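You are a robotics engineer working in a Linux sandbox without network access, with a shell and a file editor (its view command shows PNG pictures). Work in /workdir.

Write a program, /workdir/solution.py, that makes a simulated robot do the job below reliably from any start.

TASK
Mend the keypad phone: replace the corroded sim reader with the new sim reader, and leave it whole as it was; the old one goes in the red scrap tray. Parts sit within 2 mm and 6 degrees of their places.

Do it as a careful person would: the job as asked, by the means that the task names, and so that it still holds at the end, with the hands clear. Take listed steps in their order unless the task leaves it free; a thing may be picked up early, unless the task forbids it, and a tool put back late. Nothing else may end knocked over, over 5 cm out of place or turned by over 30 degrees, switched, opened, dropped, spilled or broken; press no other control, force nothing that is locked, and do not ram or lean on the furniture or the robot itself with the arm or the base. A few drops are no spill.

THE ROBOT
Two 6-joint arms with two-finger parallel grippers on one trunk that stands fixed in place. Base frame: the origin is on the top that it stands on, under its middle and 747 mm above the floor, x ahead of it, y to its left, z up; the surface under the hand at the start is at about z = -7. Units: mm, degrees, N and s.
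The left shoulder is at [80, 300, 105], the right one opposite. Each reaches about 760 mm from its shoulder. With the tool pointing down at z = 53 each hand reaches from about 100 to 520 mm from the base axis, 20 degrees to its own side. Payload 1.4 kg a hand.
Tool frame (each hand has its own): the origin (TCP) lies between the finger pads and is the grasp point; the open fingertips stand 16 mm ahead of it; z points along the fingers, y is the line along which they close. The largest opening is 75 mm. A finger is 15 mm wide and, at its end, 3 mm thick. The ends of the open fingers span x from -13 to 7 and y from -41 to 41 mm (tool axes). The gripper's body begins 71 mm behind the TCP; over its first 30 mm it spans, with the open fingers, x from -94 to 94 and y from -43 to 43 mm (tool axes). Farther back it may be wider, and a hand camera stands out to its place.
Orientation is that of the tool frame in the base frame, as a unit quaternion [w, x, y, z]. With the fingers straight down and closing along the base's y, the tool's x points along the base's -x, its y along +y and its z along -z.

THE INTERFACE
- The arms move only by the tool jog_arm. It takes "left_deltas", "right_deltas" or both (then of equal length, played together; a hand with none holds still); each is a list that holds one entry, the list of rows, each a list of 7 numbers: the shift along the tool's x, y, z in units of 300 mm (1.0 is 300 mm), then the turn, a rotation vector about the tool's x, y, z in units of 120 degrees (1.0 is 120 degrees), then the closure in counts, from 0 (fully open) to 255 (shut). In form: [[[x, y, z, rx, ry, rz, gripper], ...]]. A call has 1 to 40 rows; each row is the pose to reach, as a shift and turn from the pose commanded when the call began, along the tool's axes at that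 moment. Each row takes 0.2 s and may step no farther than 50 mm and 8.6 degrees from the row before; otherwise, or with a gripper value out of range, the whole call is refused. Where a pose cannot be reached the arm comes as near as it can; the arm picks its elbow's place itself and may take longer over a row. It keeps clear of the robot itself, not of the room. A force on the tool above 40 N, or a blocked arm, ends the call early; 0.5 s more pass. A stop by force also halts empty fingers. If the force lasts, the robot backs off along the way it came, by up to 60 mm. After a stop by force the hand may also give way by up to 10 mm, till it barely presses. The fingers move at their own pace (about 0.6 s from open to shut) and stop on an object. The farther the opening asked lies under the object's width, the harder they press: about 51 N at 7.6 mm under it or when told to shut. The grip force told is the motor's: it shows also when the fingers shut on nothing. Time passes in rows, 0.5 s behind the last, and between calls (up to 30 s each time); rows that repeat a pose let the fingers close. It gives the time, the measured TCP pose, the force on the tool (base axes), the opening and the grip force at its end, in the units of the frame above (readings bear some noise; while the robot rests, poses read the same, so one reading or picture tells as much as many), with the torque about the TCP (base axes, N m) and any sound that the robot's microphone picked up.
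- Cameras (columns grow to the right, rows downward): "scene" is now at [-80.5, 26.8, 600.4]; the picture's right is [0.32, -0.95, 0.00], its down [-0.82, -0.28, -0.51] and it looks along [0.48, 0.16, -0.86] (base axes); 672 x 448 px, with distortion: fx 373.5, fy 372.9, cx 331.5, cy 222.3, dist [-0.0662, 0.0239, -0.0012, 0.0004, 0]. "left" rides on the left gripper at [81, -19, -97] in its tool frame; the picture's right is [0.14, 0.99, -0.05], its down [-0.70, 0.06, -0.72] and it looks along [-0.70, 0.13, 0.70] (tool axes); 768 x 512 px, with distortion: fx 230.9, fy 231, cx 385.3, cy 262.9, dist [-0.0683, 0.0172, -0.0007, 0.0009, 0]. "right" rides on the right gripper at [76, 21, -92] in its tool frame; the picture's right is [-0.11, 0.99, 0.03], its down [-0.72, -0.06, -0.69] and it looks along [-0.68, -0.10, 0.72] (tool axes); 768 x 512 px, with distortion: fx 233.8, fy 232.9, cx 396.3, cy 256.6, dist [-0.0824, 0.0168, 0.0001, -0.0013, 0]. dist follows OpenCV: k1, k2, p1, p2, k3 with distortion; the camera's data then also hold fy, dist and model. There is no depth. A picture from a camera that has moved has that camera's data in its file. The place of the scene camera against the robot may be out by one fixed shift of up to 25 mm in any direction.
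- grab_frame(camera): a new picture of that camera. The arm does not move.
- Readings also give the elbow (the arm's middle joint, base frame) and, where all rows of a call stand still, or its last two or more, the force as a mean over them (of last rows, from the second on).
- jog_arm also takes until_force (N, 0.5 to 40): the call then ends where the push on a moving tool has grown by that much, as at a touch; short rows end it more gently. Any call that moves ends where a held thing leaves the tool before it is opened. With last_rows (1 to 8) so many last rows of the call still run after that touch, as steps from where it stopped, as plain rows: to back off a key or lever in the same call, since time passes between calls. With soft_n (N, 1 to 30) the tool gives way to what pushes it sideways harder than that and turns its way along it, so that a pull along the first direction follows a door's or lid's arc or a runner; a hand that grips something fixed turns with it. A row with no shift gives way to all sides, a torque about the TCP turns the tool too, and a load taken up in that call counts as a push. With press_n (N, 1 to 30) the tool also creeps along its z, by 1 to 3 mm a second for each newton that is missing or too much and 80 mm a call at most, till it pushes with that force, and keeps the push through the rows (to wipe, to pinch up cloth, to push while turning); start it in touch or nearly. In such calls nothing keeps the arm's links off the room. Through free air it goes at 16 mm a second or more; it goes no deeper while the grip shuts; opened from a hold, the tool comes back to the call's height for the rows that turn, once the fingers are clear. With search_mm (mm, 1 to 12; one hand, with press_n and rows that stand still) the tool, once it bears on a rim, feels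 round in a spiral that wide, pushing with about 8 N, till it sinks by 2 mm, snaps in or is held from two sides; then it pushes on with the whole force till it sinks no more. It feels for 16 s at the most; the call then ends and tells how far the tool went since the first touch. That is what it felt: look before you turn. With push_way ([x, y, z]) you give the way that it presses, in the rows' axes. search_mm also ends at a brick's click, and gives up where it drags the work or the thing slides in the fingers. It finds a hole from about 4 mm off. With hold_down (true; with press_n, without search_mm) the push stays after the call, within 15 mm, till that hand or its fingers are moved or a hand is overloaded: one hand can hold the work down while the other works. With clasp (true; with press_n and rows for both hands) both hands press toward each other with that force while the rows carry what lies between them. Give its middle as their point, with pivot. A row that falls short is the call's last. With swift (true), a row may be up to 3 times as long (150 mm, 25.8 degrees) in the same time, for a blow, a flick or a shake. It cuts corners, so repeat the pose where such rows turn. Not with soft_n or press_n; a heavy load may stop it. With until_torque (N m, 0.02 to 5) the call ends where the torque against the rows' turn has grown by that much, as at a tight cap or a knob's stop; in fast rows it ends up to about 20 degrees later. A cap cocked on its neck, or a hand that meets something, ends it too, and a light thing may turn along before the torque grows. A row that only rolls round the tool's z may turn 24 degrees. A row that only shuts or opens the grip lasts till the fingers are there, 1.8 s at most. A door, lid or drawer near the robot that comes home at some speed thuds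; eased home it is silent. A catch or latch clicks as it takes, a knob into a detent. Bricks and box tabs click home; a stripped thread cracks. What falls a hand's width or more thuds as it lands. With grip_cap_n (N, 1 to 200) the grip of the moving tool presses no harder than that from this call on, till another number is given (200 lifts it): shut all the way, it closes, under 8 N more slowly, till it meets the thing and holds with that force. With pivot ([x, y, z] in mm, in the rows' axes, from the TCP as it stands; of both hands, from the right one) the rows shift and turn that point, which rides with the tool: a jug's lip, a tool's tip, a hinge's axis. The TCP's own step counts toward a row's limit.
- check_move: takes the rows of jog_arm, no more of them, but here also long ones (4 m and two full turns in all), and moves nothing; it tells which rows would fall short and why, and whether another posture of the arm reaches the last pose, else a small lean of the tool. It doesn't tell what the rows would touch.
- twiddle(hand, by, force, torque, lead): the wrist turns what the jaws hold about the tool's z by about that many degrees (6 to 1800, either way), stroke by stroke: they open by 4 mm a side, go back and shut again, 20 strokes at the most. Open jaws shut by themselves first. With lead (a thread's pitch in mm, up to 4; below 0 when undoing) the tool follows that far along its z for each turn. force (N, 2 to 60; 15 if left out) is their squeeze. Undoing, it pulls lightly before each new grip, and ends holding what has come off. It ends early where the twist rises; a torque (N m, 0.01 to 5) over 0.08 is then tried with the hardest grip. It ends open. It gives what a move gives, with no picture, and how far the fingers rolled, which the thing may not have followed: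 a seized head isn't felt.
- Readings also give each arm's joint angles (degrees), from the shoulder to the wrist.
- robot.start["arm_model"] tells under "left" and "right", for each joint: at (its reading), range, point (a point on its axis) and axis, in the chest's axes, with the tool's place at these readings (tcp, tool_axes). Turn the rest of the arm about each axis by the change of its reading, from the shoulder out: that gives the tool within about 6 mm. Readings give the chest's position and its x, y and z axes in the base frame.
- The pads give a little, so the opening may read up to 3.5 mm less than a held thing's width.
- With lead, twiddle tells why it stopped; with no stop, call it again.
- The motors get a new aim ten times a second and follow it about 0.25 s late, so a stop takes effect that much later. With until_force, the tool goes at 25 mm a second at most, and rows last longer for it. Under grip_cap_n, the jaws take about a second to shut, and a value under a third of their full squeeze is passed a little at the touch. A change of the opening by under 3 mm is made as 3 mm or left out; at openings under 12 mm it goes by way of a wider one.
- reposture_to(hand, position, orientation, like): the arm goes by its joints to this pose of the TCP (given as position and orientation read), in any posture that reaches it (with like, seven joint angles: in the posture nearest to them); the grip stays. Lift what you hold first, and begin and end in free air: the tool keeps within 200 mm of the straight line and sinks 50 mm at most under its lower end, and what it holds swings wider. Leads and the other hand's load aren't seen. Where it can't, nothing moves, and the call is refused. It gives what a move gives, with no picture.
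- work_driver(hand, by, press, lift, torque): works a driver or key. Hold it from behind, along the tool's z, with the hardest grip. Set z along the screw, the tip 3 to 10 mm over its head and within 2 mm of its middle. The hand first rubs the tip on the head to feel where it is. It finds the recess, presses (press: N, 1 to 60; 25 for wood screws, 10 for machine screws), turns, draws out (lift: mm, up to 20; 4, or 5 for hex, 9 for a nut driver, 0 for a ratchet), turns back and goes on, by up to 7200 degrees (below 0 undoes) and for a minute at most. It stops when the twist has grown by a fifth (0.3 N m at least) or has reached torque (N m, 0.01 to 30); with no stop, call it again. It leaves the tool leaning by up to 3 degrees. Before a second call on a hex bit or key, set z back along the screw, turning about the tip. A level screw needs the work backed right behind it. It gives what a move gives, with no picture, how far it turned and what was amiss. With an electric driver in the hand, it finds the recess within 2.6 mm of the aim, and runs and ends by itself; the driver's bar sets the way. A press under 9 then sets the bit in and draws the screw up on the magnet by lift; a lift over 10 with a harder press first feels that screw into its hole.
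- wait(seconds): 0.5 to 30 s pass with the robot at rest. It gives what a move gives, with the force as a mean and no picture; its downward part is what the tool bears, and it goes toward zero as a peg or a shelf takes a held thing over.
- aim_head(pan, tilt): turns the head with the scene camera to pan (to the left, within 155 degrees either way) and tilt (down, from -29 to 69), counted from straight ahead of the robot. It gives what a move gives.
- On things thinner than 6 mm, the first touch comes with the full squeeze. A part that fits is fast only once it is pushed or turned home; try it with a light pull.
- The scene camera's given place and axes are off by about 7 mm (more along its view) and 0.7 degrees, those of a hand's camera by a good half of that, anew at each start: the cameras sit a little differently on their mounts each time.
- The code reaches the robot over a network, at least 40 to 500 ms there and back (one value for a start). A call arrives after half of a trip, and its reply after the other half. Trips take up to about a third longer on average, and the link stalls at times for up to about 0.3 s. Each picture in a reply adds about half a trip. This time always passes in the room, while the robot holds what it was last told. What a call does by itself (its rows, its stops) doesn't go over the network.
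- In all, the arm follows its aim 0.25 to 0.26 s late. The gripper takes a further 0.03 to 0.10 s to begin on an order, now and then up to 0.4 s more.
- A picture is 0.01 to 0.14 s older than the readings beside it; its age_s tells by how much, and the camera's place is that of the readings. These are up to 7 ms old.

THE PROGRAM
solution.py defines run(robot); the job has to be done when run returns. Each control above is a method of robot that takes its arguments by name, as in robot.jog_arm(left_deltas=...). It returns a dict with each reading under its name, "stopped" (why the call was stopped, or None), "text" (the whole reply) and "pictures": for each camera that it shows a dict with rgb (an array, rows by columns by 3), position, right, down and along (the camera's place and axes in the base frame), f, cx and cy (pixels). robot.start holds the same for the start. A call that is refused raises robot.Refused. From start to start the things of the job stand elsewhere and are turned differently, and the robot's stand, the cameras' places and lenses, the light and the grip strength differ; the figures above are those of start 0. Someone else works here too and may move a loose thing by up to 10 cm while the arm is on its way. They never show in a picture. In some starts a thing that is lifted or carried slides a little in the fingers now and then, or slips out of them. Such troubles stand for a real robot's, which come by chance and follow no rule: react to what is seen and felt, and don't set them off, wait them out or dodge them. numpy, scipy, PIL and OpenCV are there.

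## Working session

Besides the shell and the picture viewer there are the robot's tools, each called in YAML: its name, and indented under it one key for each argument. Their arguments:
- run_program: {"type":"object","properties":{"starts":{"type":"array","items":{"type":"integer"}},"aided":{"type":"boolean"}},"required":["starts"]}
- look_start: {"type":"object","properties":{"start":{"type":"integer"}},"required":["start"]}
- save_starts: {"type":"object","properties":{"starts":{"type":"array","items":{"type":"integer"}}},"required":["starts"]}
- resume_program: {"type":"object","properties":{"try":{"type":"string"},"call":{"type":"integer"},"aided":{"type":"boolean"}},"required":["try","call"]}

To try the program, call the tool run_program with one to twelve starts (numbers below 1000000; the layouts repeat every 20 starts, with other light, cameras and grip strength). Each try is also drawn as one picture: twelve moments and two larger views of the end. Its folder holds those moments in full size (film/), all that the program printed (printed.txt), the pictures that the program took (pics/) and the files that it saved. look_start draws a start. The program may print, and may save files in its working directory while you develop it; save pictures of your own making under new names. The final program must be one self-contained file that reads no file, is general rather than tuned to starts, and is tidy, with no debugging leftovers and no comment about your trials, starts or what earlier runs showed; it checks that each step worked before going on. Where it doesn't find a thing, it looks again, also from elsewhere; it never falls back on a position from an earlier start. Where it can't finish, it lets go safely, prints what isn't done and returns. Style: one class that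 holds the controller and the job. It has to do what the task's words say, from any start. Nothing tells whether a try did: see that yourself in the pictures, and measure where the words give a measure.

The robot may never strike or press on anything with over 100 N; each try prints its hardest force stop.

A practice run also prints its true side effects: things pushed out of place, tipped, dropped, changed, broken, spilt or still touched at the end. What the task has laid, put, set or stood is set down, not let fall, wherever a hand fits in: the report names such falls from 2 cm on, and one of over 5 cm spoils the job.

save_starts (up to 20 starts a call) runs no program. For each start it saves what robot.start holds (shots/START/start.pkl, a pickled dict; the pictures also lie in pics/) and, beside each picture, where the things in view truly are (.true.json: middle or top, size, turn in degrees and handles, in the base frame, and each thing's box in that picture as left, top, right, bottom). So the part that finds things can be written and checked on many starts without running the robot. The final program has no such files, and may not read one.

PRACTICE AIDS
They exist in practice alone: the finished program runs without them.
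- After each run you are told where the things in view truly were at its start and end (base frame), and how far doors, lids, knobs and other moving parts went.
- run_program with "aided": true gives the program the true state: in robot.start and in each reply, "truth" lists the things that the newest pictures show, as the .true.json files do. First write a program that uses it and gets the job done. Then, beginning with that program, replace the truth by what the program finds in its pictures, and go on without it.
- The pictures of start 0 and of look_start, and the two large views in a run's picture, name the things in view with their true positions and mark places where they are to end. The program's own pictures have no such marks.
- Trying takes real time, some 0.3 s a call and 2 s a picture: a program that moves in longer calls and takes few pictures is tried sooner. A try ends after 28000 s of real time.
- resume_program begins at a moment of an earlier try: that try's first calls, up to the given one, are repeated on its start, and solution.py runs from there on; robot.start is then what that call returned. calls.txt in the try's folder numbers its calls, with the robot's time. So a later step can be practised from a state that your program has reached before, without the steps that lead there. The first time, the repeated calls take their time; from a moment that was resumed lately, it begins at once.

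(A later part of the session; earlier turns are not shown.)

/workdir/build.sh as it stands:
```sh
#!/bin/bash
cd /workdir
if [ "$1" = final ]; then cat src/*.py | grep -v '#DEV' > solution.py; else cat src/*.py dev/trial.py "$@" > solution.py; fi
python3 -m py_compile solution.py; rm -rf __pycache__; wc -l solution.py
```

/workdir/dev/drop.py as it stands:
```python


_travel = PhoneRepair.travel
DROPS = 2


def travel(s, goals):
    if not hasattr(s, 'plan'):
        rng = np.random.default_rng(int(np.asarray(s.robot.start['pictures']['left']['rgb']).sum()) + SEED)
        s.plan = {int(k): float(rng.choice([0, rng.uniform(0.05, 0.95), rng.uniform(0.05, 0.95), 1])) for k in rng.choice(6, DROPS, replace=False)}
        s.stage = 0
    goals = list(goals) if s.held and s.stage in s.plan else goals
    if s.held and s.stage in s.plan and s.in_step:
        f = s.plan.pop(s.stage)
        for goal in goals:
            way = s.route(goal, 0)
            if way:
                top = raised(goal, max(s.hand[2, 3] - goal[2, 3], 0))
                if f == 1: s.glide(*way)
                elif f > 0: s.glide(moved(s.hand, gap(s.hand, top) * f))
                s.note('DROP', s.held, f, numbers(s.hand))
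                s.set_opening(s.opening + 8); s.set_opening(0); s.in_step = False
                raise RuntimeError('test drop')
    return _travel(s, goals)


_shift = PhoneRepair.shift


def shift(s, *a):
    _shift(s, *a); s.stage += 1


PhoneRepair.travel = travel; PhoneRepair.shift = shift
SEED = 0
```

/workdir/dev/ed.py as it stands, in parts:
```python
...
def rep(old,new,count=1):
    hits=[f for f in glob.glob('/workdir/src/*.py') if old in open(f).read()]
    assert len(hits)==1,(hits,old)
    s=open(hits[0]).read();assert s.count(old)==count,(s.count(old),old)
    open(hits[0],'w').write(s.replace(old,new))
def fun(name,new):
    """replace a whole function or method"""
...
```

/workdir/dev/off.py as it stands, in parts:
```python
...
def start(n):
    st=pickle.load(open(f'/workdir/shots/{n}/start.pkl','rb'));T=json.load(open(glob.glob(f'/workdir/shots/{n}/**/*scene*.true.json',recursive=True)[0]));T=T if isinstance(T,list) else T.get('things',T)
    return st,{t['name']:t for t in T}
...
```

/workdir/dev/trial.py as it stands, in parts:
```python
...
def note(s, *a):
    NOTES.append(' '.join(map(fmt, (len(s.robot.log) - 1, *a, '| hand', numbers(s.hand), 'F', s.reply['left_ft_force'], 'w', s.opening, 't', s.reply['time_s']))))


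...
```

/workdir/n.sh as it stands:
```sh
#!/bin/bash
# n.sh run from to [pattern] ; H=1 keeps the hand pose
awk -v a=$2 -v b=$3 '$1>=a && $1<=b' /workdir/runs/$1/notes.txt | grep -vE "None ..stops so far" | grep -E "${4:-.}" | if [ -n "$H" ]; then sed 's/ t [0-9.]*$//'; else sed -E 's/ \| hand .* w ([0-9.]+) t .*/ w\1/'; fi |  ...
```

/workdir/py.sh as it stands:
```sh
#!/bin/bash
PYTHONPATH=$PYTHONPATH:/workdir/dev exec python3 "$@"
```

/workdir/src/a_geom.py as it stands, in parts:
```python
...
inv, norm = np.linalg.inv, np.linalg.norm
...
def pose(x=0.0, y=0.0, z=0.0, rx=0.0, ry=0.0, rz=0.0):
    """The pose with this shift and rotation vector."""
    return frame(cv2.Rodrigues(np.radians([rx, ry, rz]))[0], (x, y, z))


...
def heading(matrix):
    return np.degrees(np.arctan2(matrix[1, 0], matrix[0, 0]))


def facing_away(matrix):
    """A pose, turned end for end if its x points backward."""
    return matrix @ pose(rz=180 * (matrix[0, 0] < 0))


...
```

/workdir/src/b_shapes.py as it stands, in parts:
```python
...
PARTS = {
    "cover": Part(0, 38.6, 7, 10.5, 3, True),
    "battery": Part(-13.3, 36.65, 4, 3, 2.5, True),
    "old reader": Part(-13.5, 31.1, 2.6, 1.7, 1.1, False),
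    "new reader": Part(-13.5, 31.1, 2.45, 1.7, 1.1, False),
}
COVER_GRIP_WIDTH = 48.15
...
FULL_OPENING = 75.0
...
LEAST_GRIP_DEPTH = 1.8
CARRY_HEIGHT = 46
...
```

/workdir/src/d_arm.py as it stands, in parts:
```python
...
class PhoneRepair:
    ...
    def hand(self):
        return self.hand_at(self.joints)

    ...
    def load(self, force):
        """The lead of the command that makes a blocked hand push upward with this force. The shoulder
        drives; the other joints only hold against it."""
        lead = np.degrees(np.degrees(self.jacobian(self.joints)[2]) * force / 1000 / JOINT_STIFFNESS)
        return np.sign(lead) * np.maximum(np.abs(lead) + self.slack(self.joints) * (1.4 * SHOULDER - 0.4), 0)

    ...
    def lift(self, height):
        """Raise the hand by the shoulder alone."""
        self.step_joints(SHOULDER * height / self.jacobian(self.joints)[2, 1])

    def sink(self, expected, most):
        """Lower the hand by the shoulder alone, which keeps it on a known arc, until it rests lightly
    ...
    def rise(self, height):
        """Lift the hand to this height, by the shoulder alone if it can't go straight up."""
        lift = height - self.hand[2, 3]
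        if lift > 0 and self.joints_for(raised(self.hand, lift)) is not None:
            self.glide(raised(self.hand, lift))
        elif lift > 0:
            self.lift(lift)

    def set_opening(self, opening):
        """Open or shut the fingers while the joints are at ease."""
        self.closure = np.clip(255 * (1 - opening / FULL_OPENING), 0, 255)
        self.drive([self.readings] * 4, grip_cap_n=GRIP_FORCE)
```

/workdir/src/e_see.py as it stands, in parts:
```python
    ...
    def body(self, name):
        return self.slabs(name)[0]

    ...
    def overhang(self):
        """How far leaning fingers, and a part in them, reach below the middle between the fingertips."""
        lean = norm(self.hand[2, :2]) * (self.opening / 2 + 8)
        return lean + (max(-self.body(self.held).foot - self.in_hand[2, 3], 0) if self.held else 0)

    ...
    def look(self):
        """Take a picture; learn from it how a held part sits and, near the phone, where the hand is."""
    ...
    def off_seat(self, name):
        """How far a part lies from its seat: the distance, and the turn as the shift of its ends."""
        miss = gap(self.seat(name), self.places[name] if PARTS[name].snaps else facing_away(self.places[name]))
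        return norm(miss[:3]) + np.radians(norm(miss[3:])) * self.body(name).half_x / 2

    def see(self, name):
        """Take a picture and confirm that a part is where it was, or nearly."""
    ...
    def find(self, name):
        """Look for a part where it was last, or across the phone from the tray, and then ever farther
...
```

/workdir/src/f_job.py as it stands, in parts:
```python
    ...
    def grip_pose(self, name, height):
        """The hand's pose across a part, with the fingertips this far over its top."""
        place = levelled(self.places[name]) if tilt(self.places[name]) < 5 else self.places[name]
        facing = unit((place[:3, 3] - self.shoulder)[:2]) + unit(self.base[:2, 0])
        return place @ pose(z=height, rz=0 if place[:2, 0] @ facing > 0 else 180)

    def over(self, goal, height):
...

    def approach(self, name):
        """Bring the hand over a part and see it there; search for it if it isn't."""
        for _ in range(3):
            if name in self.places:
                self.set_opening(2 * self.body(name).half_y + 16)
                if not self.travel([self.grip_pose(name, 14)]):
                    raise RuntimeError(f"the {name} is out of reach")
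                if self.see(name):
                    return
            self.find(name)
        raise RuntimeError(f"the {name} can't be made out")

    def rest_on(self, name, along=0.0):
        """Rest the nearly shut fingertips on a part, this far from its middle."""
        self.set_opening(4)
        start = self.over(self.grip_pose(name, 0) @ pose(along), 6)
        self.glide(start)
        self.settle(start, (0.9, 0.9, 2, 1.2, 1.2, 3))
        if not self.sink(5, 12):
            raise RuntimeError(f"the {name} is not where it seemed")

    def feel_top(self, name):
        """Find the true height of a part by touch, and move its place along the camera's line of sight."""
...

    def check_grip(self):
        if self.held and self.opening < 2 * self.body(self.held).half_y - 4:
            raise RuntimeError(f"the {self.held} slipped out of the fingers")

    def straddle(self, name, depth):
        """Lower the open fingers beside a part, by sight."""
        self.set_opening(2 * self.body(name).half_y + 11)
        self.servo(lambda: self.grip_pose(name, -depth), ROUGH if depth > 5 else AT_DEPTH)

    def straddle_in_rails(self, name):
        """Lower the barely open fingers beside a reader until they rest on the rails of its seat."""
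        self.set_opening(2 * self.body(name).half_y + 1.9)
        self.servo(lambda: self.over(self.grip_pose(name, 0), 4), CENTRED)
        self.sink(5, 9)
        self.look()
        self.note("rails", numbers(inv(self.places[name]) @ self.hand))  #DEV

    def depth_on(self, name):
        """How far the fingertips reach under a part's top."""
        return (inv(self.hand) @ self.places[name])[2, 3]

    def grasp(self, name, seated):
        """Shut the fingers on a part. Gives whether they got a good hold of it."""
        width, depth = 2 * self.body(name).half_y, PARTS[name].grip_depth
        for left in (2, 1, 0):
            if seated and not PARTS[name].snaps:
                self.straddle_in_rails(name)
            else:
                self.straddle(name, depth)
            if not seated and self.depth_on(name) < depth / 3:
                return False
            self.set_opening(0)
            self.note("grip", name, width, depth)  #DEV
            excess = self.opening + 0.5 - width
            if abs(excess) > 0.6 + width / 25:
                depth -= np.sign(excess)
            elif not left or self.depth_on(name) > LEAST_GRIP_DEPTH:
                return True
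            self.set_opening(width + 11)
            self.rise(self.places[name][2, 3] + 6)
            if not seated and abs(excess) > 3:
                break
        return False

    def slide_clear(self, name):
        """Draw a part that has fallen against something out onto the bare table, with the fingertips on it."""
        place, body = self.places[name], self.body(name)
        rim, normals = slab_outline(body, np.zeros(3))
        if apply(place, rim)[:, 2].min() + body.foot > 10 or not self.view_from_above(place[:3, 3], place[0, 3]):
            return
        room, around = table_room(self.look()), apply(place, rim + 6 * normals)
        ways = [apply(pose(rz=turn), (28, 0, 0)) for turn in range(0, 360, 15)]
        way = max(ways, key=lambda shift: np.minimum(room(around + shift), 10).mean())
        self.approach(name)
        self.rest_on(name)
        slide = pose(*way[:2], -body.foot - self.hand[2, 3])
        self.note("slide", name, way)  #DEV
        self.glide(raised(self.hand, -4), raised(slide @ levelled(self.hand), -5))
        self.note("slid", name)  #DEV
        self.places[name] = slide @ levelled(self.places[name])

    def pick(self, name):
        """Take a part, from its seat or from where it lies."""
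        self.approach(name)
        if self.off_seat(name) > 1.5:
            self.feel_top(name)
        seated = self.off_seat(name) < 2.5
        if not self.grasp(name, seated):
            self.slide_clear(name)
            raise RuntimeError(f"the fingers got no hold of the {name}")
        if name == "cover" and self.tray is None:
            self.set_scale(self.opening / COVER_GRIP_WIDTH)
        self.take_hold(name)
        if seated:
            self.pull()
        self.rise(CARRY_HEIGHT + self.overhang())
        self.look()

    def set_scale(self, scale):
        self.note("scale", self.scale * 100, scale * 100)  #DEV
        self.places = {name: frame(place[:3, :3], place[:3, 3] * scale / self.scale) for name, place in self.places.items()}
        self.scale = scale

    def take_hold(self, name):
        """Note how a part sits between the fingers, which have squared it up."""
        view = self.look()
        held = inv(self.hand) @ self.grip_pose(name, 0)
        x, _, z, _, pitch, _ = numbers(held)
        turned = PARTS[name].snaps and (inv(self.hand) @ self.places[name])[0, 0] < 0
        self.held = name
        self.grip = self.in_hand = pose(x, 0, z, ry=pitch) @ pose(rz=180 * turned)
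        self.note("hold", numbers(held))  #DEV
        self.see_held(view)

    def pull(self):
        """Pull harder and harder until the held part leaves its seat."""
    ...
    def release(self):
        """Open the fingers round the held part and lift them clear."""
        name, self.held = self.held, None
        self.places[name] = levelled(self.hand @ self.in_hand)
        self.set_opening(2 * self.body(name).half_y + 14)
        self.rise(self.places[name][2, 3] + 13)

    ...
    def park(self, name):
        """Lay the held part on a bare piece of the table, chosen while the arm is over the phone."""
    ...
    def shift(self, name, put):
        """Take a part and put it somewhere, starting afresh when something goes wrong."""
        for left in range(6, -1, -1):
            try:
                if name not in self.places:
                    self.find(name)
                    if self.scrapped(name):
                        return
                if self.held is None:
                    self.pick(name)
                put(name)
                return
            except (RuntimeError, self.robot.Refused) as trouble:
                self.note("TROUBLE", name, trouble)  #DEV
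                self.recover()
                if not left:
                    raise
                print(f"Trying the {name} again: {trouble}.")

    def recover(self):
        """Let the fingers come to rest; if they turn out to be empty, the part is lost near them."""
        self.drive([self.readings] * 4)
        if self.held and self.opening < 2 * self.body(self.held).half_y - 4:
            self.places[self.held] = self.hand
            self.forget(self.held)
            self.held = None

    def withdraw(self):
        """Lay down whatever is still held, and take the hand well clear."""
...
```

View /workdir/v/a.png

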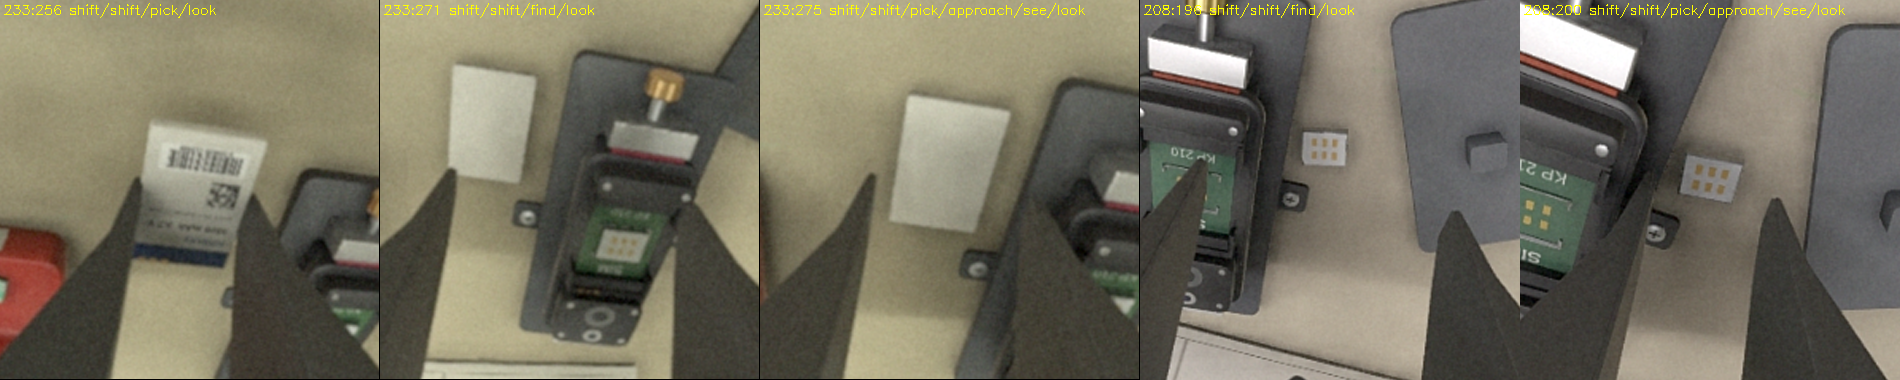

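```bash
cd /workdir && H=1 ./n.sh 016_start223 290 409 | grep -v " phone " | sed 's/F \[.*\] w/w/' | cut -c1-210 | head -40; echo; H=1 ./n.sh 014_start214 360 407 | grep -v " phone " | sed 's/F \[.*\] w/w/' | cut -c1-210; echo;  H=1 ./n.sh 012_start15 240 262 | grep -v " phone " | sed 's/F \[.*\] w/w/' | cut -c1-210
```

```text
290 see battery 0.79 1.24 0.00 [-13.09 0.03 35.68 -0.11 -0.45 0.36] [0.07 -0.14 -0.04 -0.10 -0.45 -0.54] | hand [-11.85 -0.20 47.45 0.14 -0.12 0.94] w 48.60
290 fitted battery True 0.38 [-0.05 0.03 -0.25 -0.11 -0.45 0.36] | hand [-11.85 -0.20 47.45 0.14 -0.12 0.94] w 48.60
294 see cover 0.90 1.46 0.99 [-72.86 111.38 10.87 0.34 -0.08 -0.01] [0.96 -1.66 0.28 -0.27 0.05 -0.01] | hand [-72.78 111.41 24.48 -0.19 -0.43 -0.25] w 63.70
302 top cover 0.38 [-0.46 0.36 0.38 -0.25 0.34 -0.05] | hand [-73.32 111.74 11.25 0.09 0.26 -0.07] w 4.00
306 servo [-0.21 0.12 -0.00 -0.31 -0.08 0.04] | hand [-73.31 111.46 4.24 -0.31 -0.08 0.02] w 58.30
307 grip cover 47.54 7 | hand [-73.33 111.53 4.13 -0.30 -0.08 0.02] w 47.20
308 hold [0.24 -0.22 7.12 0.30 0.08 -0.04] | hand [-73.33 111.53 4.13 -0.30 -0.08 0.02] w 47.20
308 held 0.98 [1.59 -0.12 6.72 0.36 -0.15 0.17] free [1.62 -0.13 6.64 0.60 -0.22 0.17] | hand [-73.33 111.53 4.13 -0.30 -0.08 0.02] w 47.20
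310 held 0.83 [1.37 -0.24 7.32 0.35 -0.02 0.07] free [1.35 -0.26 7.36 0.54 -0.02 0.09] | hand [-73.56 112.63 49.49 -0.17 0.06 -0.20] w 47.20
312 ! shift/shift/fit/lower_into_seat/travel/glide stopped in row 10 (left hand): the held thing left the tool; the commanded pose is now the measured one ['stopped in row 10 (left hand): the held thing left th
312 TROUBLE cover stopped in row 10 (left hand): the held thing left the tool; the commanded pose is now the measured one | hand [-36.30 55.52 50.36 -0.58 -0.33 -0.11] w 17.30
319 slack [0.43 0.36 0.84 0.77 0.61 0.58] [0.08 0.06 -0.38 0.07 0.01 -0.15] | hand [-20.84 41.63 57.16 0.05 2.25 -0.04] w 0.00
323 recognise cover [1.24 1.23 1.08 0.59 0.55] [-40.50 65.92 12.46 -2.29 -0.47 -3.37] | hand [-50.72 54.94 62.05 0.20 0.01 -0.30] w 74.90
327 see cover 0.69 1.12 0.99 [-39.17 66.65 10.04 -2.40 -1.31 -3.95] [1.33 0.72 -2.42 -0.13 -0.85 -0.56] | hand [-40.76 63.89 27.17 -0.11 -0.22 -3.09] w 65.20
332 top cover 2.23 [0.10 -0.64 2.23 2.05 1.05 -0.27] | hand [-39.16 66.09 12.30 -0.31 -0.34 -4.22] w 4.00
362 servo [0.33 -0.57 1.90 -0.25 0.17 0.01] | hand [-40.29 65.83 7.17 -0.25 0.16 -3.91] w 59.00
363 grip cover 47.54 7 | hand [-40.48 65.56 7.25 -0.33 0.22 -3.91] w 47.20
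364 hold [-0.22 0.80 5.03 0.34 -0.21 -0.01] | hand [-40.48 65.56 7.25 -0.33 0.22 -3.91] w 47.20
364 held 0.85 [-0.50 -0.02 4.67 -0.98 -1.02 0.29] free [-0.49 0.01 4.70 -1.81 -0.97 0.23] | hand [-40.48 65.56 7.25 -0.33 0.22 -3.91] w 47.20
366 held 0.79 [-0.60 -0.09 4.97 -1.18 -0.91 0.22] free [-0.62 -0.04 5.14 -2.11 -0.85 0.19] | hand [-40.97 65.57 52.39 -0.16 0.43 -4.21] w 47.20
369 held 0.83 [-0.55 -0.10 4.94 -1.37 -0.99 0.15] free [-0.58 -0.04 5.06 -2.08 -0.90 0.16] | hand [1.86 0.48 50.64 0.88 0.22 -0.29] w 47.20
375 held 0.87 [-0.66 -0.08 4.85 -1.46 -1.05 0.13] free [-0.67 -0.02 4.88 -2.24 -1.00 0.12] | hand [0.55 0.62 46.53 1.65 0.41 -0.44] w 47.20
378 held 0.86 [-0.55 -0.10 4.95 -1.39 -0.97 0.16] free [-0.57 -0.03 5.04 -2.06 -0.90 0.17] | hand [1.41 -0.49 47.55 0.84 0.71 -0.03] w 47.20
378 servo [0.80 -0.07 1.13 -0.14 0.04 0.15] | hand [1.62 -0.32 47.52 0.87 0.64 -0.03] w 47.20
385 held 0.92 [-0.54 -0.06 4.75 -1.39 -0.99 0.19] free [-0.52 0.00 4.72 -2.15 -0.99 0.15] | hand [0.83 -0.15 38.79 1.37 0.58 0.23] w 47.20
388 held 0.86 [-0.59 -0.12 5.02 -1.31 -0.95 0.16] free [-0.60 -0.06 5.05 -2.00 -0.90 0.17] | hand [1.03 -0.50 39.81 1.30 0.33 -0.28] w 47.20
392 held 0.92 [-0.55 -0.08 4.81 -1.23 -0.98 0.17] free [-0.54 -0.01 4.81 -2.01 -0.96 0.15] | hand [1.10 -0.10 39.07 1.50 0.34 -0.27] w 47.20
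392 servo [0.27 -0.04 -0.10 0.63 -0.27 0.11] | hand [1.14 -0.37 38.92 1.48 0.34 -0.07] w 47.20
392 entry cover [0.63 -0.58 5.90 0.25 -0.63 0.10] | hand [1.14 -0.37 38.92 1.48 0.34 -0.07] w 47.20
396 held 0.89 [-0.56 -0.09 4.82 -1.26 -0.98 0.18] free [-0.57 -0.03 4.82 -2.03 -0.98 0.15] | hand [0.48 0.60 33.60 2.18 0.96 0.04] w 47.20
396 sunk cover [-0.19 0.27 0.91 0.91 -0.01 0.12] | hand [0.29 0.54 33.93 2.16 0.97 -0.05] w 47.20
397 press 7 | hand [0.24 0.60 33.59 2.21 1.01 -0.05] w 47.20
398 press 12 | hand [0.50 0.93 32.92 2.40 0.95 -0.08] w 47.20
399 press 17 | hand [0.73 0.74 31.98 2.49 1.03 -0.08] w 47.20
400 ! shift/shift/fit/press None ['heard: snap']
400 press 22 | hand [0.99 0.61 30.86 2.67 1.05 -0.13] w 47.20
402 held 0.78 [-0.66 -0.15 5.15 -1.38 -1.60 0.10] free [-0.77 -0.07 5.27 -2.28 -1.49 0.12] | hand [0.51 -0.07 32.28 2.43 1.16 -0.12] w 47.20
402 pressed cover True [-0.04 -0.13 0.05 1.03 -0.31 0.04] | hand [0.50 0.24 32.73 2.41 1.30 -0.05] w 47.20
408 see cover 0.81 1.30 0.99 [-0.17 0.05 37.92 -0.14 -0.16 0.11] [-0.13 0.18 0.03 -0.14 -0.16 0.08] | hand [0.43 -0.06 49.68 0.48 -0.04 -0.06] w 64.10
408 fitted cover True 0.31 [-0.17 0.05 0.08 -0.14 -0.16 0.11] | hand [0.43 -0.06 49.68 0.48 -0.04 -0.06] w 64.10

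360 see cover 0.90 0.90 0.99 [-179.69 52.26 11.56 0.46 0.13 0.24] [1.14 0.62 -2.15 -0.07 0.34 0.12] | hand [-177.15 49.99 28.64 -0.56 -0.55 0.23] w 64.70
368 top cover 0.69 [0.16 -0.93 0.69 -0.51 -0.11 -0.04] | hand [-179.52 51.33 12.24 -0.05 0.02 0.20] w 4.70
372 servo [0.32 -0.58 0.89 -0.10 0.03 -0.04] | hand [-179.83 51.57 6.14 -0.10 0.03 0.20] w 59.50
373 grip cover 48.45 7 | hand [-179.86 51.60 6.03 -0.10 0.03 0.20] w 48.10
374 hold [-0.30 0.54 6.22 0.10 -0.03 0.04] | hand [-179.86 51.60 6.03 -0.10 0.03 0.20] w 48.10
374 held 0.94 [-0.51 -0.03 5.53 0.25 0.06 0.04] free [-0.47 -0.03 5.45 0.37 0.02 0.05] | hand [-179.86 51.60 6.03 -0.10 0.03 0.20] w 48.10
375 ! shift/shift/pick/rise/glide stopped in row 6 (left hand): the held thing left the tool; the commanded pose is now the measured one ['stopped in row 6 (left hand): the held thing left the tool; the command
375 TROUBLE cover stopped in row 6 (left hand): the held thing left the tool; the commanded pose is now the measured one | hand [-181.91 53.31 51.97 0.23 0.28 0.11] w 6.20
381 slack [0.53 0.37 0.85 0.68 0.89 0.65] [0.02 -0.11 -0.15 0.03 0.02 -0.17] | hand [-187.97 60.80 60.62 0.39 1.69 0.05] w 0.00
385 recognise cover [0.88 0.88 0.88 0.34 0.28 0.28 0.00 0.00 0.00] [-176.49 50.18 11.79 0.17 0.34 -1.74] | hand [-196.61 54.02 62.60 0.26 -0.01 -0.13] w 74.90
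389 see cover 0.91 0.91 1.00 [-178.00 48.28 11.67 0.32 0.20 -2.06] [-1.51 -1.90 -0.12 0.15 -0.15 -0.32] | hand [-177.67 49.56 24.27 0.10 0.11 -1.84] w 64.00
395 top cover 0.66 [-0.93 -0.12 0.66 -0.12 -0.06 -0.35] | hand [-178.93 48.18 12.34 0.19 0.13 -2.41] w 4.40
400 servo [-0.06 -0.68 0.84 -0.41 -0.37 -0.18] | hand [-178.53 47.52 6.18 -0.40 -0.37 -2.23] w 59.80
401 grip cover 48.45 7 | hand [-178.54 47.53 6.26 -0.42 -0.39 -2.23] w 48.10
402 hold [0.08 0.63 6.08 0.41 0.39 0.18] | hand [-178.54 47.53 6.26 -0.42 -0.39 -2.23] w 48.10
402 held 0.95 [1.78 -0.05 4.99 0.53 0.50 0.26] free [1.86 -0.05 4.83 0.81 0.42 0.28] | hand [-178.54 47.53 6.26 -0.42 -0.39 -2.23] w 48.10
404 held 0.93 [1.45 -0.16 5.72 0.32 0.57 0.28] free [1.49 -0.16 5.64 0.44 0.55 0.28] | hand [-178.55 48.39 53.36 -0.33 -0.31 -2.42] w 48.10
406 ! shift/shift/fit/lower_into_seat/travel/travel/glide stopped in row 12 (left hand): the held thing left the tool; the commanded pose is now the measured one ['stopped in row 12 (left hand): the held thing 
406 TROUBLE cover stopped in row 12 (left hand): the held thing left the tool; the commanded pose is now the measured one | hand [-16.05 4.57 53.49 -0.81 -1.17 -0.82] w 12.00

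241 held 0.81 [0.62 -0.17 6.98 0.27 0.24 0.16] free [0.59 -0.20 7.07 0.38 0.26 0.16] | hand [39.14 120.20 49.37 0.52 0.39 0.47] w 49.60
244 held 0.71 [0.55 -0.17 6.87 0.17 0.19 0.13] free [0.51 -0.19 7.03 0.22 0.24 0.15] | hand [2.13 1.08 50.85 -1.13 -0.85 -0.13] w 49.60
247 held 0.81 [-0.71 -0.22 7.15 -0.05 -0.44 -0.04] free [-0.77 -0.27 7.42 0.01 -0.32 -0.01] | hand [-0.71 0.36 46.57 -0.90 -0.31 0.02] w 49.60
251 held 0.77 [-0.75 -0.24 7.12 -0.04 -0.48 -0.05] free [-0.79 -0.27 7.35 -0.03 -0.37 -0.02] | hand [1.36 -0.98 46.83 -0.82 0.24 0.04] w 49.60
254 held 0.80 [-0.72 -0.22 7.12 -0.04 -0.47 -0.07] free [-0.76 -0.25 7.32 -0.03 -0.35 -0.04] | hand [0.73 0.26 45.05 -0.20 0.59 0.07] w 49.60
255 ! shift/fit/lower_into_seat/servo/settle/step_joints stopped in row 9 (left hand): the held thing left the tool; the commanded pose is now the measured one ['stopped in row 9 (left hand): the held thing lef
260 TROUBLE cover the cover slipped out of the fingers | hand [0.22 0.37 45.49 0.04 0.04 0.25] w 0.00
```

```bash
cd /workdir && cp -r src dev/src16 && cat dev/ed.py && cat > /tmp/e1.py <<'E'
import sys; sys.path.insert(0,'/workdir/dev')
from ed import *
rep('''        return place @ pose(z=height, rz=0 if place[:2, 0] @ facing > 0 else 180)
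''','''        return place @ pose(z=height, rz=self.grip_turn + (0 if place[:2, 0] @ facing > 0 else 180))

    def grip_width(self, name):
        return 2 * (self.body(name).half_x if self.grip_turn else self.body(name).half_y)
''')
fun('approach','''    def approach(self, name):
        """Bring the hand over a part and see it there; search for it if it isn't. Gives whether it is in reach."""
        for _ in range(3):
            if name in self.places:
                self.set_opening(self.grip_width(name) + 16)
                if not self.travel([self.grip_pose(name, 14)]):
                    return False
                if self.see(name):
                    return True
            self.find(name)
        raise RuntimeError(f"the {name} can't be made out")
''')
rep('''        if not self.sink(5, 12):
            raise RuntimeError(f"the {name} is not where it seemed")''','''        if not self.sink(5, 12) or self.hand[2, 3] + self.body(name).foot < -8:
            self.lift(20)
            raise RuntimeError(f"the top of the {name} is not where it seemed")''')
rep('''    def check_grip(self):
        if self.held and self.opening < 2 * self.body(self.held).half_y - 4:
''','''    def lost_hold(self):
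        return self.held is not None and self.opening < self.grip_width(self.held) - 4

    def check_grip(self):
        if self.lost_hold():
''')
rep("if self.held and self.opening < 2 * self.body(self.held).half_y - 4:","if self.lost_hold():")
rep("self.set_opening(2 * self.body(name).half_y + 11)","self.set_opening(self.grip_width(name) + 11)")
rep("self.set_opening(2 * self.body(name).half_y + 1.9)","self.set_opening(self.grip_width(name) + 1.9)")
rep("self.set_opening(2 * self.body(name).half_y + 14)","self.set_opening(self.grip_width(name) + 14)")
fun('grasp','''    def grasp(self, name, seated):
        """Shut the fingers on a part. Gives whether they got a good hold of it; if not, they end above it."""
        width, depth = self.grip_width(name), PARTS[name].grip_depth
        for left in (2, 1, 0):
            if seated and not PARTS[name].snaps:
                self.straddle_in_rails(name)
            else:
                self.straddle(name, depth)
            if seated or self.depth_on(name) > depth / 3:
                self.set_opening(0)
            self.note("grip", name, width, depth)  #DEV
            excess = self.opening + 0.5 - width
            if abs(excess) > 0.6 + width / 25:
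                depth -= np.sign(excess)
            elif not left or self.depth_on(name) > LEAST_GRIP_DEPTH:
                return True
            self.set_opening(width + 11)
            self.rise(self.places[name][2, 3] + 6)
            if not seated and abs(excess) > 3:
                break
        return False
''')
fun('slide_clear','''    def take(self, name):
        """Lift the part under the hand, from its seat or from where it lies. Gives whether it got a hold."""
        if self.off_seat(name) > 1.5:
            self.feel_top(name)
        seated = self.off_seat(name) < 2.5
        if not self.grasp(name, seated):
            return False
        if name == "cover" and self.tray is None:
            self.set_scale(self.opening / COVER_GRIP_WIDTH)
        self.take_hold(name)
        if seated:
            self.pull()
        self.rise(CARRY_HEIGHT + self.overhang())
        self.look()
        return True
''')
fun('pick','''    def pick(self, name):
        """Take a part by its sides or, if it lies on the table where they can't be got at, by its ends."""
        for turn in (0, 0, 90, -90):
            self.grip_turn = turn
            if turn and (self.grip_width(name) > FULL_OPENING - 15 or self.places[name][2, 3] > 22):
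                break
            if self.approach(name) and self.take(name):
                return
        raise RuntimeError(f"the fingers got no hold of the {name}")
''')
rep('''        turned = PARTS[name].snaps and (inv(self.hand) @ self.places[name])[0, 0] < 0
''','''        quarters = round(heading(inv(self.hand) @ self.places[name]) / 90) % (4 if PARTS[name].snaps else 2)
''')
rep("@ pose(rz=180 * turned)","@ pose(rz=90 * quarters)")
rep("return matrix @ pose(rz=180 * (matrix[0, 0] < 0))","return matrix @ pose(rz=180 * (matrix[0, 0] < -0.5))")
rep('''        self.held = None
        self.grip = np.eye(4)''','''        self.held = None
        self.grip_turn = 0
        self.grip = np.eye(4)''')
rep('''        self.approach(name)
        if self.off_seat(name) < 5:''','''        if self.approach(name) and self.off_seat(name) < 5:''')
rep('''                    self.pick(name)
                put(name)''','''                    self.pick(name)
                if self.grip_turn:
                    self.park(name)
                    raise RuntimeError(f"the {name} had to be moved before its sides could be gripped")
                put(name)''')
E
./py.sh /tmp/e1.py && sed -n '/def grip_pose/,/def set_scale/p' src/f_job.py | head -150; ./py.sh - <<'E'
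import pickle
s=pickle.load(open('/workdir/shots/0/start.pkl','rb'));print(s['arm_model']['left']['range'])
E
```

```text
import glob
def rep(old,new,count=1):
    hits=[f for f in glob.glob('/workdir/src/*.py') if old in open(f).read()]
    assert len(hits)==1,(hits,old)
    s=open(hits[0]).read();assert s.count(old)==count,(s.count(old),old)
    open(hits[0],'w').write(s.replace(old,new))
def fun(name,new):
    """replace a whole function or method"""
    import re
    for f in glob.glob('/workdir/src/*.py'):
        s=open(f).read();m=re.search(r'^( *)def '+name+r'\(',s,re.M)
        if m:
            ind=len(m.group(1));e=re.compile(r'\n+(?= {0,%d}[^ \n])'%ind).search(s,m.end());e=e.start() if e else len(s.rstrip('\n'))
            new=new.strip('\n')
            open(f,'w').write(s[:m.start()]+new+s[e:] if new else s[:m.start()]+s[e:].lstrip('\n'));return
    raise KeyError(name)
    def grip_pose(self, name, height):
        """The hand's pose across a part, with the fingertips this far over its top."""
        place = levelled(self.places[name]) if tilt(self.places[name]) < 5 else self.places[name]
        facing = unit((place[:3, 3] - self.shoulder)[:2]) + unit(self.base[:2, 0])
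        return place @ pose(z=height, rz=self.grip_turn + (0 if place[:2, 0] @ facing > 0 else 180))

    def grip_width(self, name):
        return 2 * (self.body(name).half_x if self.grip_turn else self.body(name).half_y)

    def over(self, goal, height):
        """The pose from which the hand comes to a goal when it sinks by this height."""
        return moved(goal, height * self.arc())

    def approach(self, name):
        """Bring the hand over a part and see it there; search for it if it isn't. Gives whether it is in reach."""
        for _ in range(3):
            if name in self.places:
                self.set_opening(self.grip_width(name) + 16)
                if not self.travel([self.grip_pose(name, 14)]):
                    return False
                if self.see(name):
                    return True
            self.find(name)
        raise RuntimeError(f"the {name} can't be made out")

    def rest_on(self, name, along=0.0):
        """Rest the nearly shut fingertips on a part, this far from its middle."""
        self.set_opening(4)
        start = self.over(self.grip_pose(name, 0) @ pose(along), 6)
        self.glide(start)
        self.settle(start, (0.9, 0.9, 2, 1.2, 1.2, 3))
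        if not self.sink(5, 12) or self.hand[2, 3] + self.body(name).foot < -8:
            self.lift(20)
            raise RuntimeError(f"the top of the {name} is not where it seemed")

    def feel_top(self, name):
        """Find the true height of a part by touch, and move its place along the camera's line of sight."""
        sight = (self.hand @ self.mount - self.places[name])[:3, 3]
        self.rest_on(name)
        trim = self.trim
        self.trim = trim + (0, 0, TOUCH_GIVE, 0, 0, 0)
        self.look()
        excess = apply(inv(self.places[name]), self.hand[:3, 3])[2]
        self.note("top", name, excess, numbers(inv(self.places[name]) @ self.hand))  #DEV
        self.places[name] = pose(*sight * excess / sight[2]) @ self.places[name]
        self.trim = trim
        self.lift(6)

    def lost_hold(self):
        return self.held is not None and self.opening < self.grip_width(self.held) - 4

    def check_grip(self):
        if self.lost_hold():
            raise RuntimeError(f"the {self.held} slipped out of the fingers")

    def straddle(self, name, depth):
        """Lower the open fingers beside a part, by sight."""
        self.set_opening(self.grip_width(name) + 11)
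        self.servo(lambda: self.grip_pose(name, -depth), ROUGH if depth > 5 else AT_DEPTH)

    def straddle_in_rails(self, name):
        """Lower the barely open fingers beside a reader until they rest on the rails of its seat."""
        self.set_opening(self.grip_width(name) + 1.9)
        self.servo(lambda: self.over(self.grip_pose(name, 0), 4), CENTRED)
        self.sink(5, 9)
        self.look()
        self.note("rails", numbers(inv(self.places[name]) @ self.hand))  #DEV

    def depth_on(self, name):
        """How far the fingertips reach under a part's top."""
        return (inv(self.hand) @ self.places[name])[2, 3]

    def grasp(self, name, seated):
        """Shut the fingers on a part. Gives whether they got a good hold of it; if not, they end above it."""
        width, depth = self.grip_width(name), PARTS[name].grip_depth
        for left in (2, 1, 0):
            if seated and not PARTS[name].snaps:
                self.straddle_in_rails(name)
            else:
                self.straddle(name, depth)
            if seated or self.depth_on(name) > depth / 3:
                self.set_opening(0)
            self.note("grip", name, width, depth)  #DEV
            excess = self.opening + 0.5 - width
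            if abs(excess) > 0.6 + width / 25:
                depth -= np.sign(excess)
            elif not left or self.depth_on(name) > LEAST_GRIP_DEPTH:
                return True
            self.set_opening(width + 11)
            self.rise(self.places[name][2, 3] + 6)
            if not seated and abs(excess) > 3:
                break
        return False

    def take(self, name):
        """Lift the part under the hand, from its seat or from where it lies. Gives whether it got a hold."""
        if self.off_seat(name) > 1.5:
            self.feel_top(name)
        seated = self.off_seat(name) < 2.5
        if not self.grasp(name, seated):
            return False
        if name == "cover" and self.tray is None:
            self.set_scale(self.opening / COVER_GRIP_WIDTH)
        self.take_hold(name)
        if seated:
            self.pull()
        self.rise(CARRY_HEIGHT + self.overhang())
        self.look()
        return True

    def pick(self, name):
        """Take a part by its sides or, if it lies on the table where they can't be got at, by its ends."""
        for turn in (0, 0, 90, -90):
            self.grip_turn = turn
            if turn and (self.grip_width(name) > FULL_OPENING - 15 or self.places[name][2, 3] > 22):
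                break
            if self.approach(name) and self.take(name):
                return
        raise RuntimeError(f"the fingers got no hold of the {name}")

    def set_scale(self, scale):
[[-148.0, 173.0], [-88.0, 118.0], [0.0, 0.0], [2.0, 175.0], [-88.0, 88.0], [2.0, 178.0], [-118.0, 118.0]]
```

```bash
cd /workdir && cat > /tmp/e2.py <<'E'
import sys; sys.path.insert(0,'/workdir/dev')
from ed import *
rep('''        quarters = round(heading(inv(self.hand) @ self.places[name]) / 90) % (4 if PARTS[name].snaps else 2)
''','''        turn = pose(rz=90 * round(heading(inv(self.hand) @ self.places[name]) / 90))
''')
rep("@ pose(rz=90 * quarters)","@ (turn if PARTS[name].snaps else facing_away(turn))")
E
./py.sh /tmp/e2.py && ./build.sh dev/drop.py
```

```text
1443 solution.py
```

run_program:
  starts: [200,204,208,226,240,243,245,247,250,255]
  aided: true

```text
start 200: the program ran to its end; ended at 262 s after 153 calls; force stops 0; side effects: none; picture: runs/017_start200/film.png
truly, at the start (base frame, mm): new sim reader middle [251.0, 226.0, 10.0], turned -65.0 degrees; teal back cover middle [303.0, 101.0, 26.0], turned -83.0 degrees; scrap top [335.0, -83.0, -3.0], turned -83.0 degrees; spares rest middle [231.0, 267.0, 0.0], turned -65.0 degrees; red scrap tray middle [335.0, -83.0, 5.0], turned -83.0 degrees; leaflet middle [589.0, 5.0, 136.0], turned -82.0 degrees
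truly, at the end (base frame, mm): new sim reader middle [251.0, 226.0, 10.0], turned -65.0 degrees; white battery middle [290.0, 99.0, 27.0], turned -83.0 degrees; teal back cover middle [324.0, 21.0, -1.0], turned 104.0 degrees; scrap top [335.0, -83.0, -3.0], turned -83.0 degrees; red scrap tray middle [335.0, -83.0, 5.0], turned -83.0 degrees; leaflet middle [589.0, 5.0, 136.0], turned -82.0 degrees; spares rest middle [231.0, 267.0, 0.0], turned -65.0 degrees; power bank lid middle [418.0, -797.0, 10.0], turned -83.0 degrees; purple cell middle [288.0, -837.0, 29.0], turned -82.0 degrees; lid rest middle [418.0, -797.0, 0.0], turned -83.0 degrees; purple cell middle [237.0, -843.0, 29.0], turned -94.0 degrees
Trying the cover again: test drop.
Trying the cover again: the top of the cover is not where it seemed.
Trying the cover again: the top of the cover is not where it seemed.
Trying the cover again: the top of the cover is not where it seemed.
Trying the cover again: the top of the cover is not where it seemed.
Trying the cover again: the top of the cover is not where it seemed.
Stopped: the top of the cover is not where it seemed. Not done: take the cover off, take the battery out, scrap the old reader, fit the new reader, put the battery back, put the cover back.

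start 204: the program ran to its end; ended at 556 s after 383 calls; force stops 0; side effects: none; picture: runs/017_start204/film.png
truly, at the start (base frame, mm): new sim reader middle [307.0, 210.0, 17.0], turned -87.0 degrees; teal back cover middle [284.0, 14.0, 32.0], turned -120.0 degrees; scrap top [192.0, -140.0, 2.0], turned -120.0 degrees; spares rest middle [305.0, 256.0, 6.0], turned -87.0 degrees; red scrap tray middle [192.0, -140.0, 11.0], turned -120.0 degrees; leaflet middle [534.0, 4.0, 125.0], turned -119.0 degrees
truly, at the end (base frame, mm): teal back cover middle [284.0, 14.0, 32.0], turned -120.0 degrees; corroded sim reader middle [191.0, -143.0, 4.0], turned -61.0 degrees; scrap top [189.0, -155.0, 2.0], turned -122.0 degrees; red scrap tray middle [189.0, -155.0, 11.0], turned -122.0 degrees; leaflet middle [534.0, 4.0, 125.0], turned -119.0 degrees; spares rest middle [305.0, 256.0, 6.0], turned -87.0 degrees
Trying the old reader again: test drop.
Trying the battery again: test drop.
The phone is mended.

start 208: the program ran to its end; ended at 1283 s after 841 calls; force stops 0; side effects: none; picture: runs/017_start208/film.png
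truly, at the start (base frame, mm): new sim reader middle [236.0, 86.0, 17.0], turned -55.0 degrees; teal back cover middle [302.0, -21.0, 32.0], turned -81.0 degrees; scrap top [278.0, -128.0, 3.0], turned -179.0 degrees; red scrap tray middle [278.0, -128.0, 11.0], turned -179.0 degrees; leaflet middle [508.0, 50.0, 125.0], turned -92.0 degrees; spares rest middle [209.0, 126.0, 7.0], turned -55.0 degrees
truly, at the end (base frame, mm): teal back cover middle [302.0, -21.0, 32.0], turned -82.0 degrees; corroded sim reader middle [277.0, -120.0, 5.0], turned -61.0 degrees; scrap top [278.0, -129.0, 3.0], turned -179.0 degrees; red scrap tray middle [278.0, -129.0, 11.0], turned -179.0 degrees; spares rest middle [209.0, 126.0, 7.0], turned -55.0 degrees; leaflet middle [508.0, 50.0, 125.0], turned -92.0 degrees
Trying the cover again: test drop.
Trying the new reader again: test drop.
Trying the new reader again: the fingers got no hold of the new reader.
Trying the new reader again: the fingers got no hold of the new reader.
Trying the new reader again: the fingers got no hold of the new reader.
The phone is mended.

start 226: the program ran to its end; ended at 681 s after 525 calls; force stops 0; side effects: none; picture: runs/017_start226/film.png
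truly, at the start (base frame, mm): teal back cover middle [222.0, 214.0, 25.0], turned -88.0 degrees; scrap top [241.0, 23.0, -3.0], turned -81.0 degrees; leaflet middle [477.0, 215.0, 125.0], turned -90.0 degrees; red scrap tray middle [241.0, 23.0, 5.0], turned -81.0 degrees; spares rest middle [219.0, 439.0, 1.0], turned -100.0 degrees; power bank lid middle [260.0, -690.0, 11.0], turned -88.0 degrees; lid rest middle [260.0, -690.0, 1.0], turned -88.0 degrees
truly, at the end (base frame, mm): teal back cover middle [222.0, 214.0, 25.0], turned -88.0 degrees; corroded sim reader middle [236.0, 42.0, -1.0], turned -90.0 degrees; scrap top [241.0, 23.0, -3.0], turned -81.0 degrees; red scrap tray middle [241.0, 23.0, 5.0], turned -81.0 degrees; leaflet middle [477.0, 215.0, 125.0], turned -90.0 degrees; spares rest middle [219.0, 439.0, 1.0], turned -100.0 degrees; power bank lid middle [260.0, -690.0, 11.0], turned -88.0 degrees; lid rest middle [260.0, -690.0, 1.0], turned -88.0 degrees; purple cell middle [127.0, -715.0, 30.0], turned -88.0 degrees; purple cell middle [128.0, -763.0, 30.0], turned -89.0 degrees; cell stand middle [103.0, -788.0, 2.0], turned -88.0 degrees; silver sleeve middle [265.0, -840.0, 31.0], turned -88.0 degrees
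Trying the cover again: test drop.
Trying the new reader again: test drop.
Trying the new reader again: the new reader had to be moved before its sides could be gripped.
Trying the new reader again: the arm fell short of a pose.
Trying the cover again: stopped in row 7 (left hand): the held thing left the tool; the commanded pose is now the measured one.
The phone is mended.

start 240: the program ran to its end; ended at 534 s after 349 calls; force stops 0; side effects: none; picture: runs/017_start240/film.png
truly, at the start (base frame, mm): new sim reader middle [251.0, 226.0, 10.0], turned -65.0 degrees; teal back cover middle [303.0, 101.0, 26.0], turned -83.0 degrees; scrap top [335.0, -83.0, -3.0], turned -83.0 degrees; spares rest middle [231.0, 267.0, 0.0], turned -65.0 degrees; red scrap tray middle [335.0, -83.0, 5.0], turned -83.0 degrees; leaflet middle [589.0, 5.0, 136.0], turned -82.0 degrees
truly, at the end (base frame, mm): teal back cover middle [303.0, 101.0, 26.0], turned -83.0 degrees; corroded sim reader middle [311.0, -48.0, -1.0], turned 6.0 degrees; scrap top [335.0, -83.0, -3.0], turned -83.0 degrees; red scrap tray middle [335.0, -83.0, 5.0], turned -83.0 degrees; spares rest middle [231.0, 267.0, 0.0], turned -65.0 degrees; leaflet middle [589.0, 5.0, 136.0], turned -82.0 degrees; power bank lid middle [418.0, -797.0, 10.0], turned -83.0 degrees; purple cell middle [288.0, -837.0, 29.0], turned -82.0 degrees; lid rest middle [418.0, -797.0, 0.0], turned -83.0 degrees
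Trying the battery again: test drop.
Trying the old reader again: test drop.
The phone is mended.

start 243: the program ran to its end; ended at 667 s after 381 calls; force stops 0; side effects: none; picture: runs/017_start243/film.png
truly, at the start (base frame, mm): new sim reader middle [320.0, 186.0, 12.0], turned -81.0 degrees; teal back cover middle [242.0, 7.0, 26.0], turned -97.0 degrees; scrap top [230.0, -178.0, -2.0], turned -99.0 degrees; spares rest middle [313.0, 229.0, 2.0], turned -81.0 degrees; leaflet middle [505.0, -76.0, 134.0], turned -96.0 degrees; red scrap tray middle [230.0, -178.0, 7.0], turned -99.0 degrees
truly, at the end (base frame, mm): teal back cover middle [242.0, 7.0, 26.0], turned -97.0 degrees; corroded sim reader middle [227.0, -167.0, 0.0], turned -91.0 degrees; scrap top [230.0, -178.0, -2.0], turned -99.0 degrees; red scrap tray middle [230.0, -178.0, 7.0], turned -99.0 degrees; spares rest middle [313.0, 229.0, 2.0], turned -81.0 degrees; leaflet middle [505.0, -76.0, 134.0], turned -96.0 degrees
Trying the new reader again: test drop.
Trying the cover again: test drop.
The phone is mended.

start 245: the program ran to its end; ended at 301 s after 174 calls; force stops 0; side effects: none; picture: runs/017_start245/film.png
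truly, at the start (base frame, mm): new sim reader middle [265.0, 133.0, 10.0], turned -45.0 degrees; teal back cover middle [319.0, -7.0, 25.0], turned -79.0 degrees; scrap top [364.0, -193.0, -3.0], turned -84.0 degrees; red scrap tray middle [364.0, -193.0, 6.0], turned -84.0 degrees; spares rest middle [235.0, 163.0, 1.0], turned -45.0 degrees; leaflet middle [512.0, 89.0, 116.0], turned -68.0 degrees
truly, at the end (base frame, mm): new sim reader middle [265.0, 133.0, 10.0], turned -45.0 degrees; white battery middle [130.0, -64.0, -5.0], turned -79.0 degrees; teal back cover middle [149.0, 33.0, -1.0], turned -79.0 degrees; corroded sim reader middle [324.0, -60.0, -4.0], turned 108.0 degrees; scrap top [364.0, -193.0, -3.0], turned -84.0 degrees; red scrap tray middle [364.0, -193.0, 6.0], turned -84.0 degrees; leaflet middle [512.0, 89.0, 116.0], turned -68.0 degrees; spares rest middle [235.0, 163.0, 1.0], turned -45.0 degrees
Trying the old reader again: test drop.
Trying the old reader again: the fingers got no hold of the old reader.
Trying the old reader again: the fingers got no hold of the old reader.
Trying the old reader again: the fingers got no hold of the old reader.
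Trying the old reader again: the fingers got no hold of the old reader.
Trying the old reader again: the fingers got no hold of the old reader.
Stopped: the fingers got no hold of the old reader. Not done: scrap the old reader, fit the new reader, put the battery back, put the cover back.

start 247: the program ran to its end; ended at 515 s after 360 calls; force stops 0; side effects: none; picture: runs/017_start247/film.png
truly, at the start (base frame, mm): new sim reader middle [200.0, 187.0, 10.0], turned -114.0 degrees; teal back cover middle [321.0, 34.0, 26.0], turned -90.0 degrees; scrap top [333.0, -148.0, -4.0], turned -97.0 degrees; red scrap tray middle [333.0, -148.0, 4.0], turned -97.0 degrees; spares rest middle [218.0, 228.0, 0.0], turned -114.0 degrees; leaflet middle [562.0, -101.0, 117.0], turned -81.0 degrees
truly, at the end (base frame, mm): teal back cover middle [321.0, 34.0, 26.0], turned -90.0 degrees; corroded sim reader middle [333.0, -138.0, -2.0], turned -89.0 degrees; scrap top [333.0, -148.0, -4.0], turned -97.0 degrees; red scrap tray middle [333.0, -148.0, 4.0], turned -97.0 degrees; spares rest middle [218.0, 228.0, 0.0], turned -114.0 degrees; leaflet middle [562.0, -101.0, 117.0], turned -81.0 degrees
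Trying the new reader again: test drop.
Trying the battery again: test drop.
The phone is mended.

start 250: the program ran to its end; ended at 220 s after 154 calls; force stops 0; side effects: none; picture: runs/017_start250/film.png
truly, at the start (base frame, mm): new sim reader middle [180.0, 87.0, 13.0], turned -111.0 degrees; teal back cover middle [314.0, -25.0, 29.0], turned -78.0 degrees; scrap top [355.0, -200.0, -1.0], turned -77.0 degrees; red scrap tray middle [355.0, -200.0, 8.0], turned -77.0 degrees; leaflet middle [521.0, -43.0, 129.0], turned -83.0 degrees; spares rest middle [197.0, 132.0, 3.0], turned -111.0 degrees
truly, at the end (base frame, mm): new sim reader middle [180.0, 87.0, 13.0], turned -111.0 degrees; white battery middle [324.0, 149.0, -3.0], turned -77.0 degrees; teal back cover middle [115.0, -86.0, 1.0], turned -78.0 degrees; corroded sim reader middle [338.0, -131.0, -3.0], turned 33.0 degrees; scrap top [355.0, -200.0, -1.0], turned -77.0 degrees; red scrap tray middle [355.0, -200.0, 8.0], turned -77.0 degrees; leaflet middle [521.0, -43.0, 129.0], turned -83.0 degrees; spares rest middle [197.0, 132.0, 3.0], turned -111.0 degrees
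Trying the old reader again: test drop.
Trying the old reader again: the fingers got no hold of the old reader.
Trying the old reader again: the fingers got no hold of the old reader.
Trying the old reader again: the fingers got no hold of the old reader.
Trying the old reader again: the fingers got no hold of the old reader.
Trying the old reader again: the fingers got no hold of the old reader.
Stopped: the fingers got no hold of the old reader. Not done: scrap the old reader, fit the new reader, put the battery back, put the cover back.

start 255: the program ran to its end; ended at 928 s after 577 calls; force stops 0; side effects: none; picture: runs/017_start255/film.png
truly, at the start (base frame, mm): new sim reader middle [151.0, 96.0, 13.0], turned -96.0 degrees; teal back cover middle [300.0, -31.0, 30.0], turned -76.0 degrees; scrap top [350.0, -245.0, 0.0], turned -87.0 degrees; red scrap tray middle [350.0, -245.0, 8.0], turned -87.0 degrees; spares rest middle [157.0, 141.0, 3.0], turned -96.0 degrees; leaflet middle [596.0, -44.0, 132.0], turned -82.0 degrees
truly, at the end (base frame, mm): new sim reader middle [151.0, 96.0, 13.0], turned -96.0 degrees; white battery middle [286.0, -35.0, 32.0], turned -76.0 degrees; teal back cover middle [306.0, 26.0, 7.0], turned -74.0 degrees; scrap top [350.0, -245.0, 0.0], turned -87.0 degrees; spares rest middle [157.0, 141.0, 3.0], turned -96.0 degrees; red scrap tray middle [350.0, -245.0, 8.0], turned -87.0 degrees; leaflet middle [596.0, -44.0, 132.0], turned -82.0 degrees
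Trying the cover again: test drop.
Trying the cover again: the fingers got no hold of the cover.
Trying the cover again: the fingers got no hold of the cover.
Trying the cover again: the fingers got no hold of the cover.
Trying the cover again: the fingers got no hold of the cover.
Trying the cover again: the fingers got no hold of the cover.
Stopped: the fingers got no hold of the cover. Not done: take the cover off, take the battery out, scrap the old reader, fit the new reader, put the battery back, put the cover back.
```

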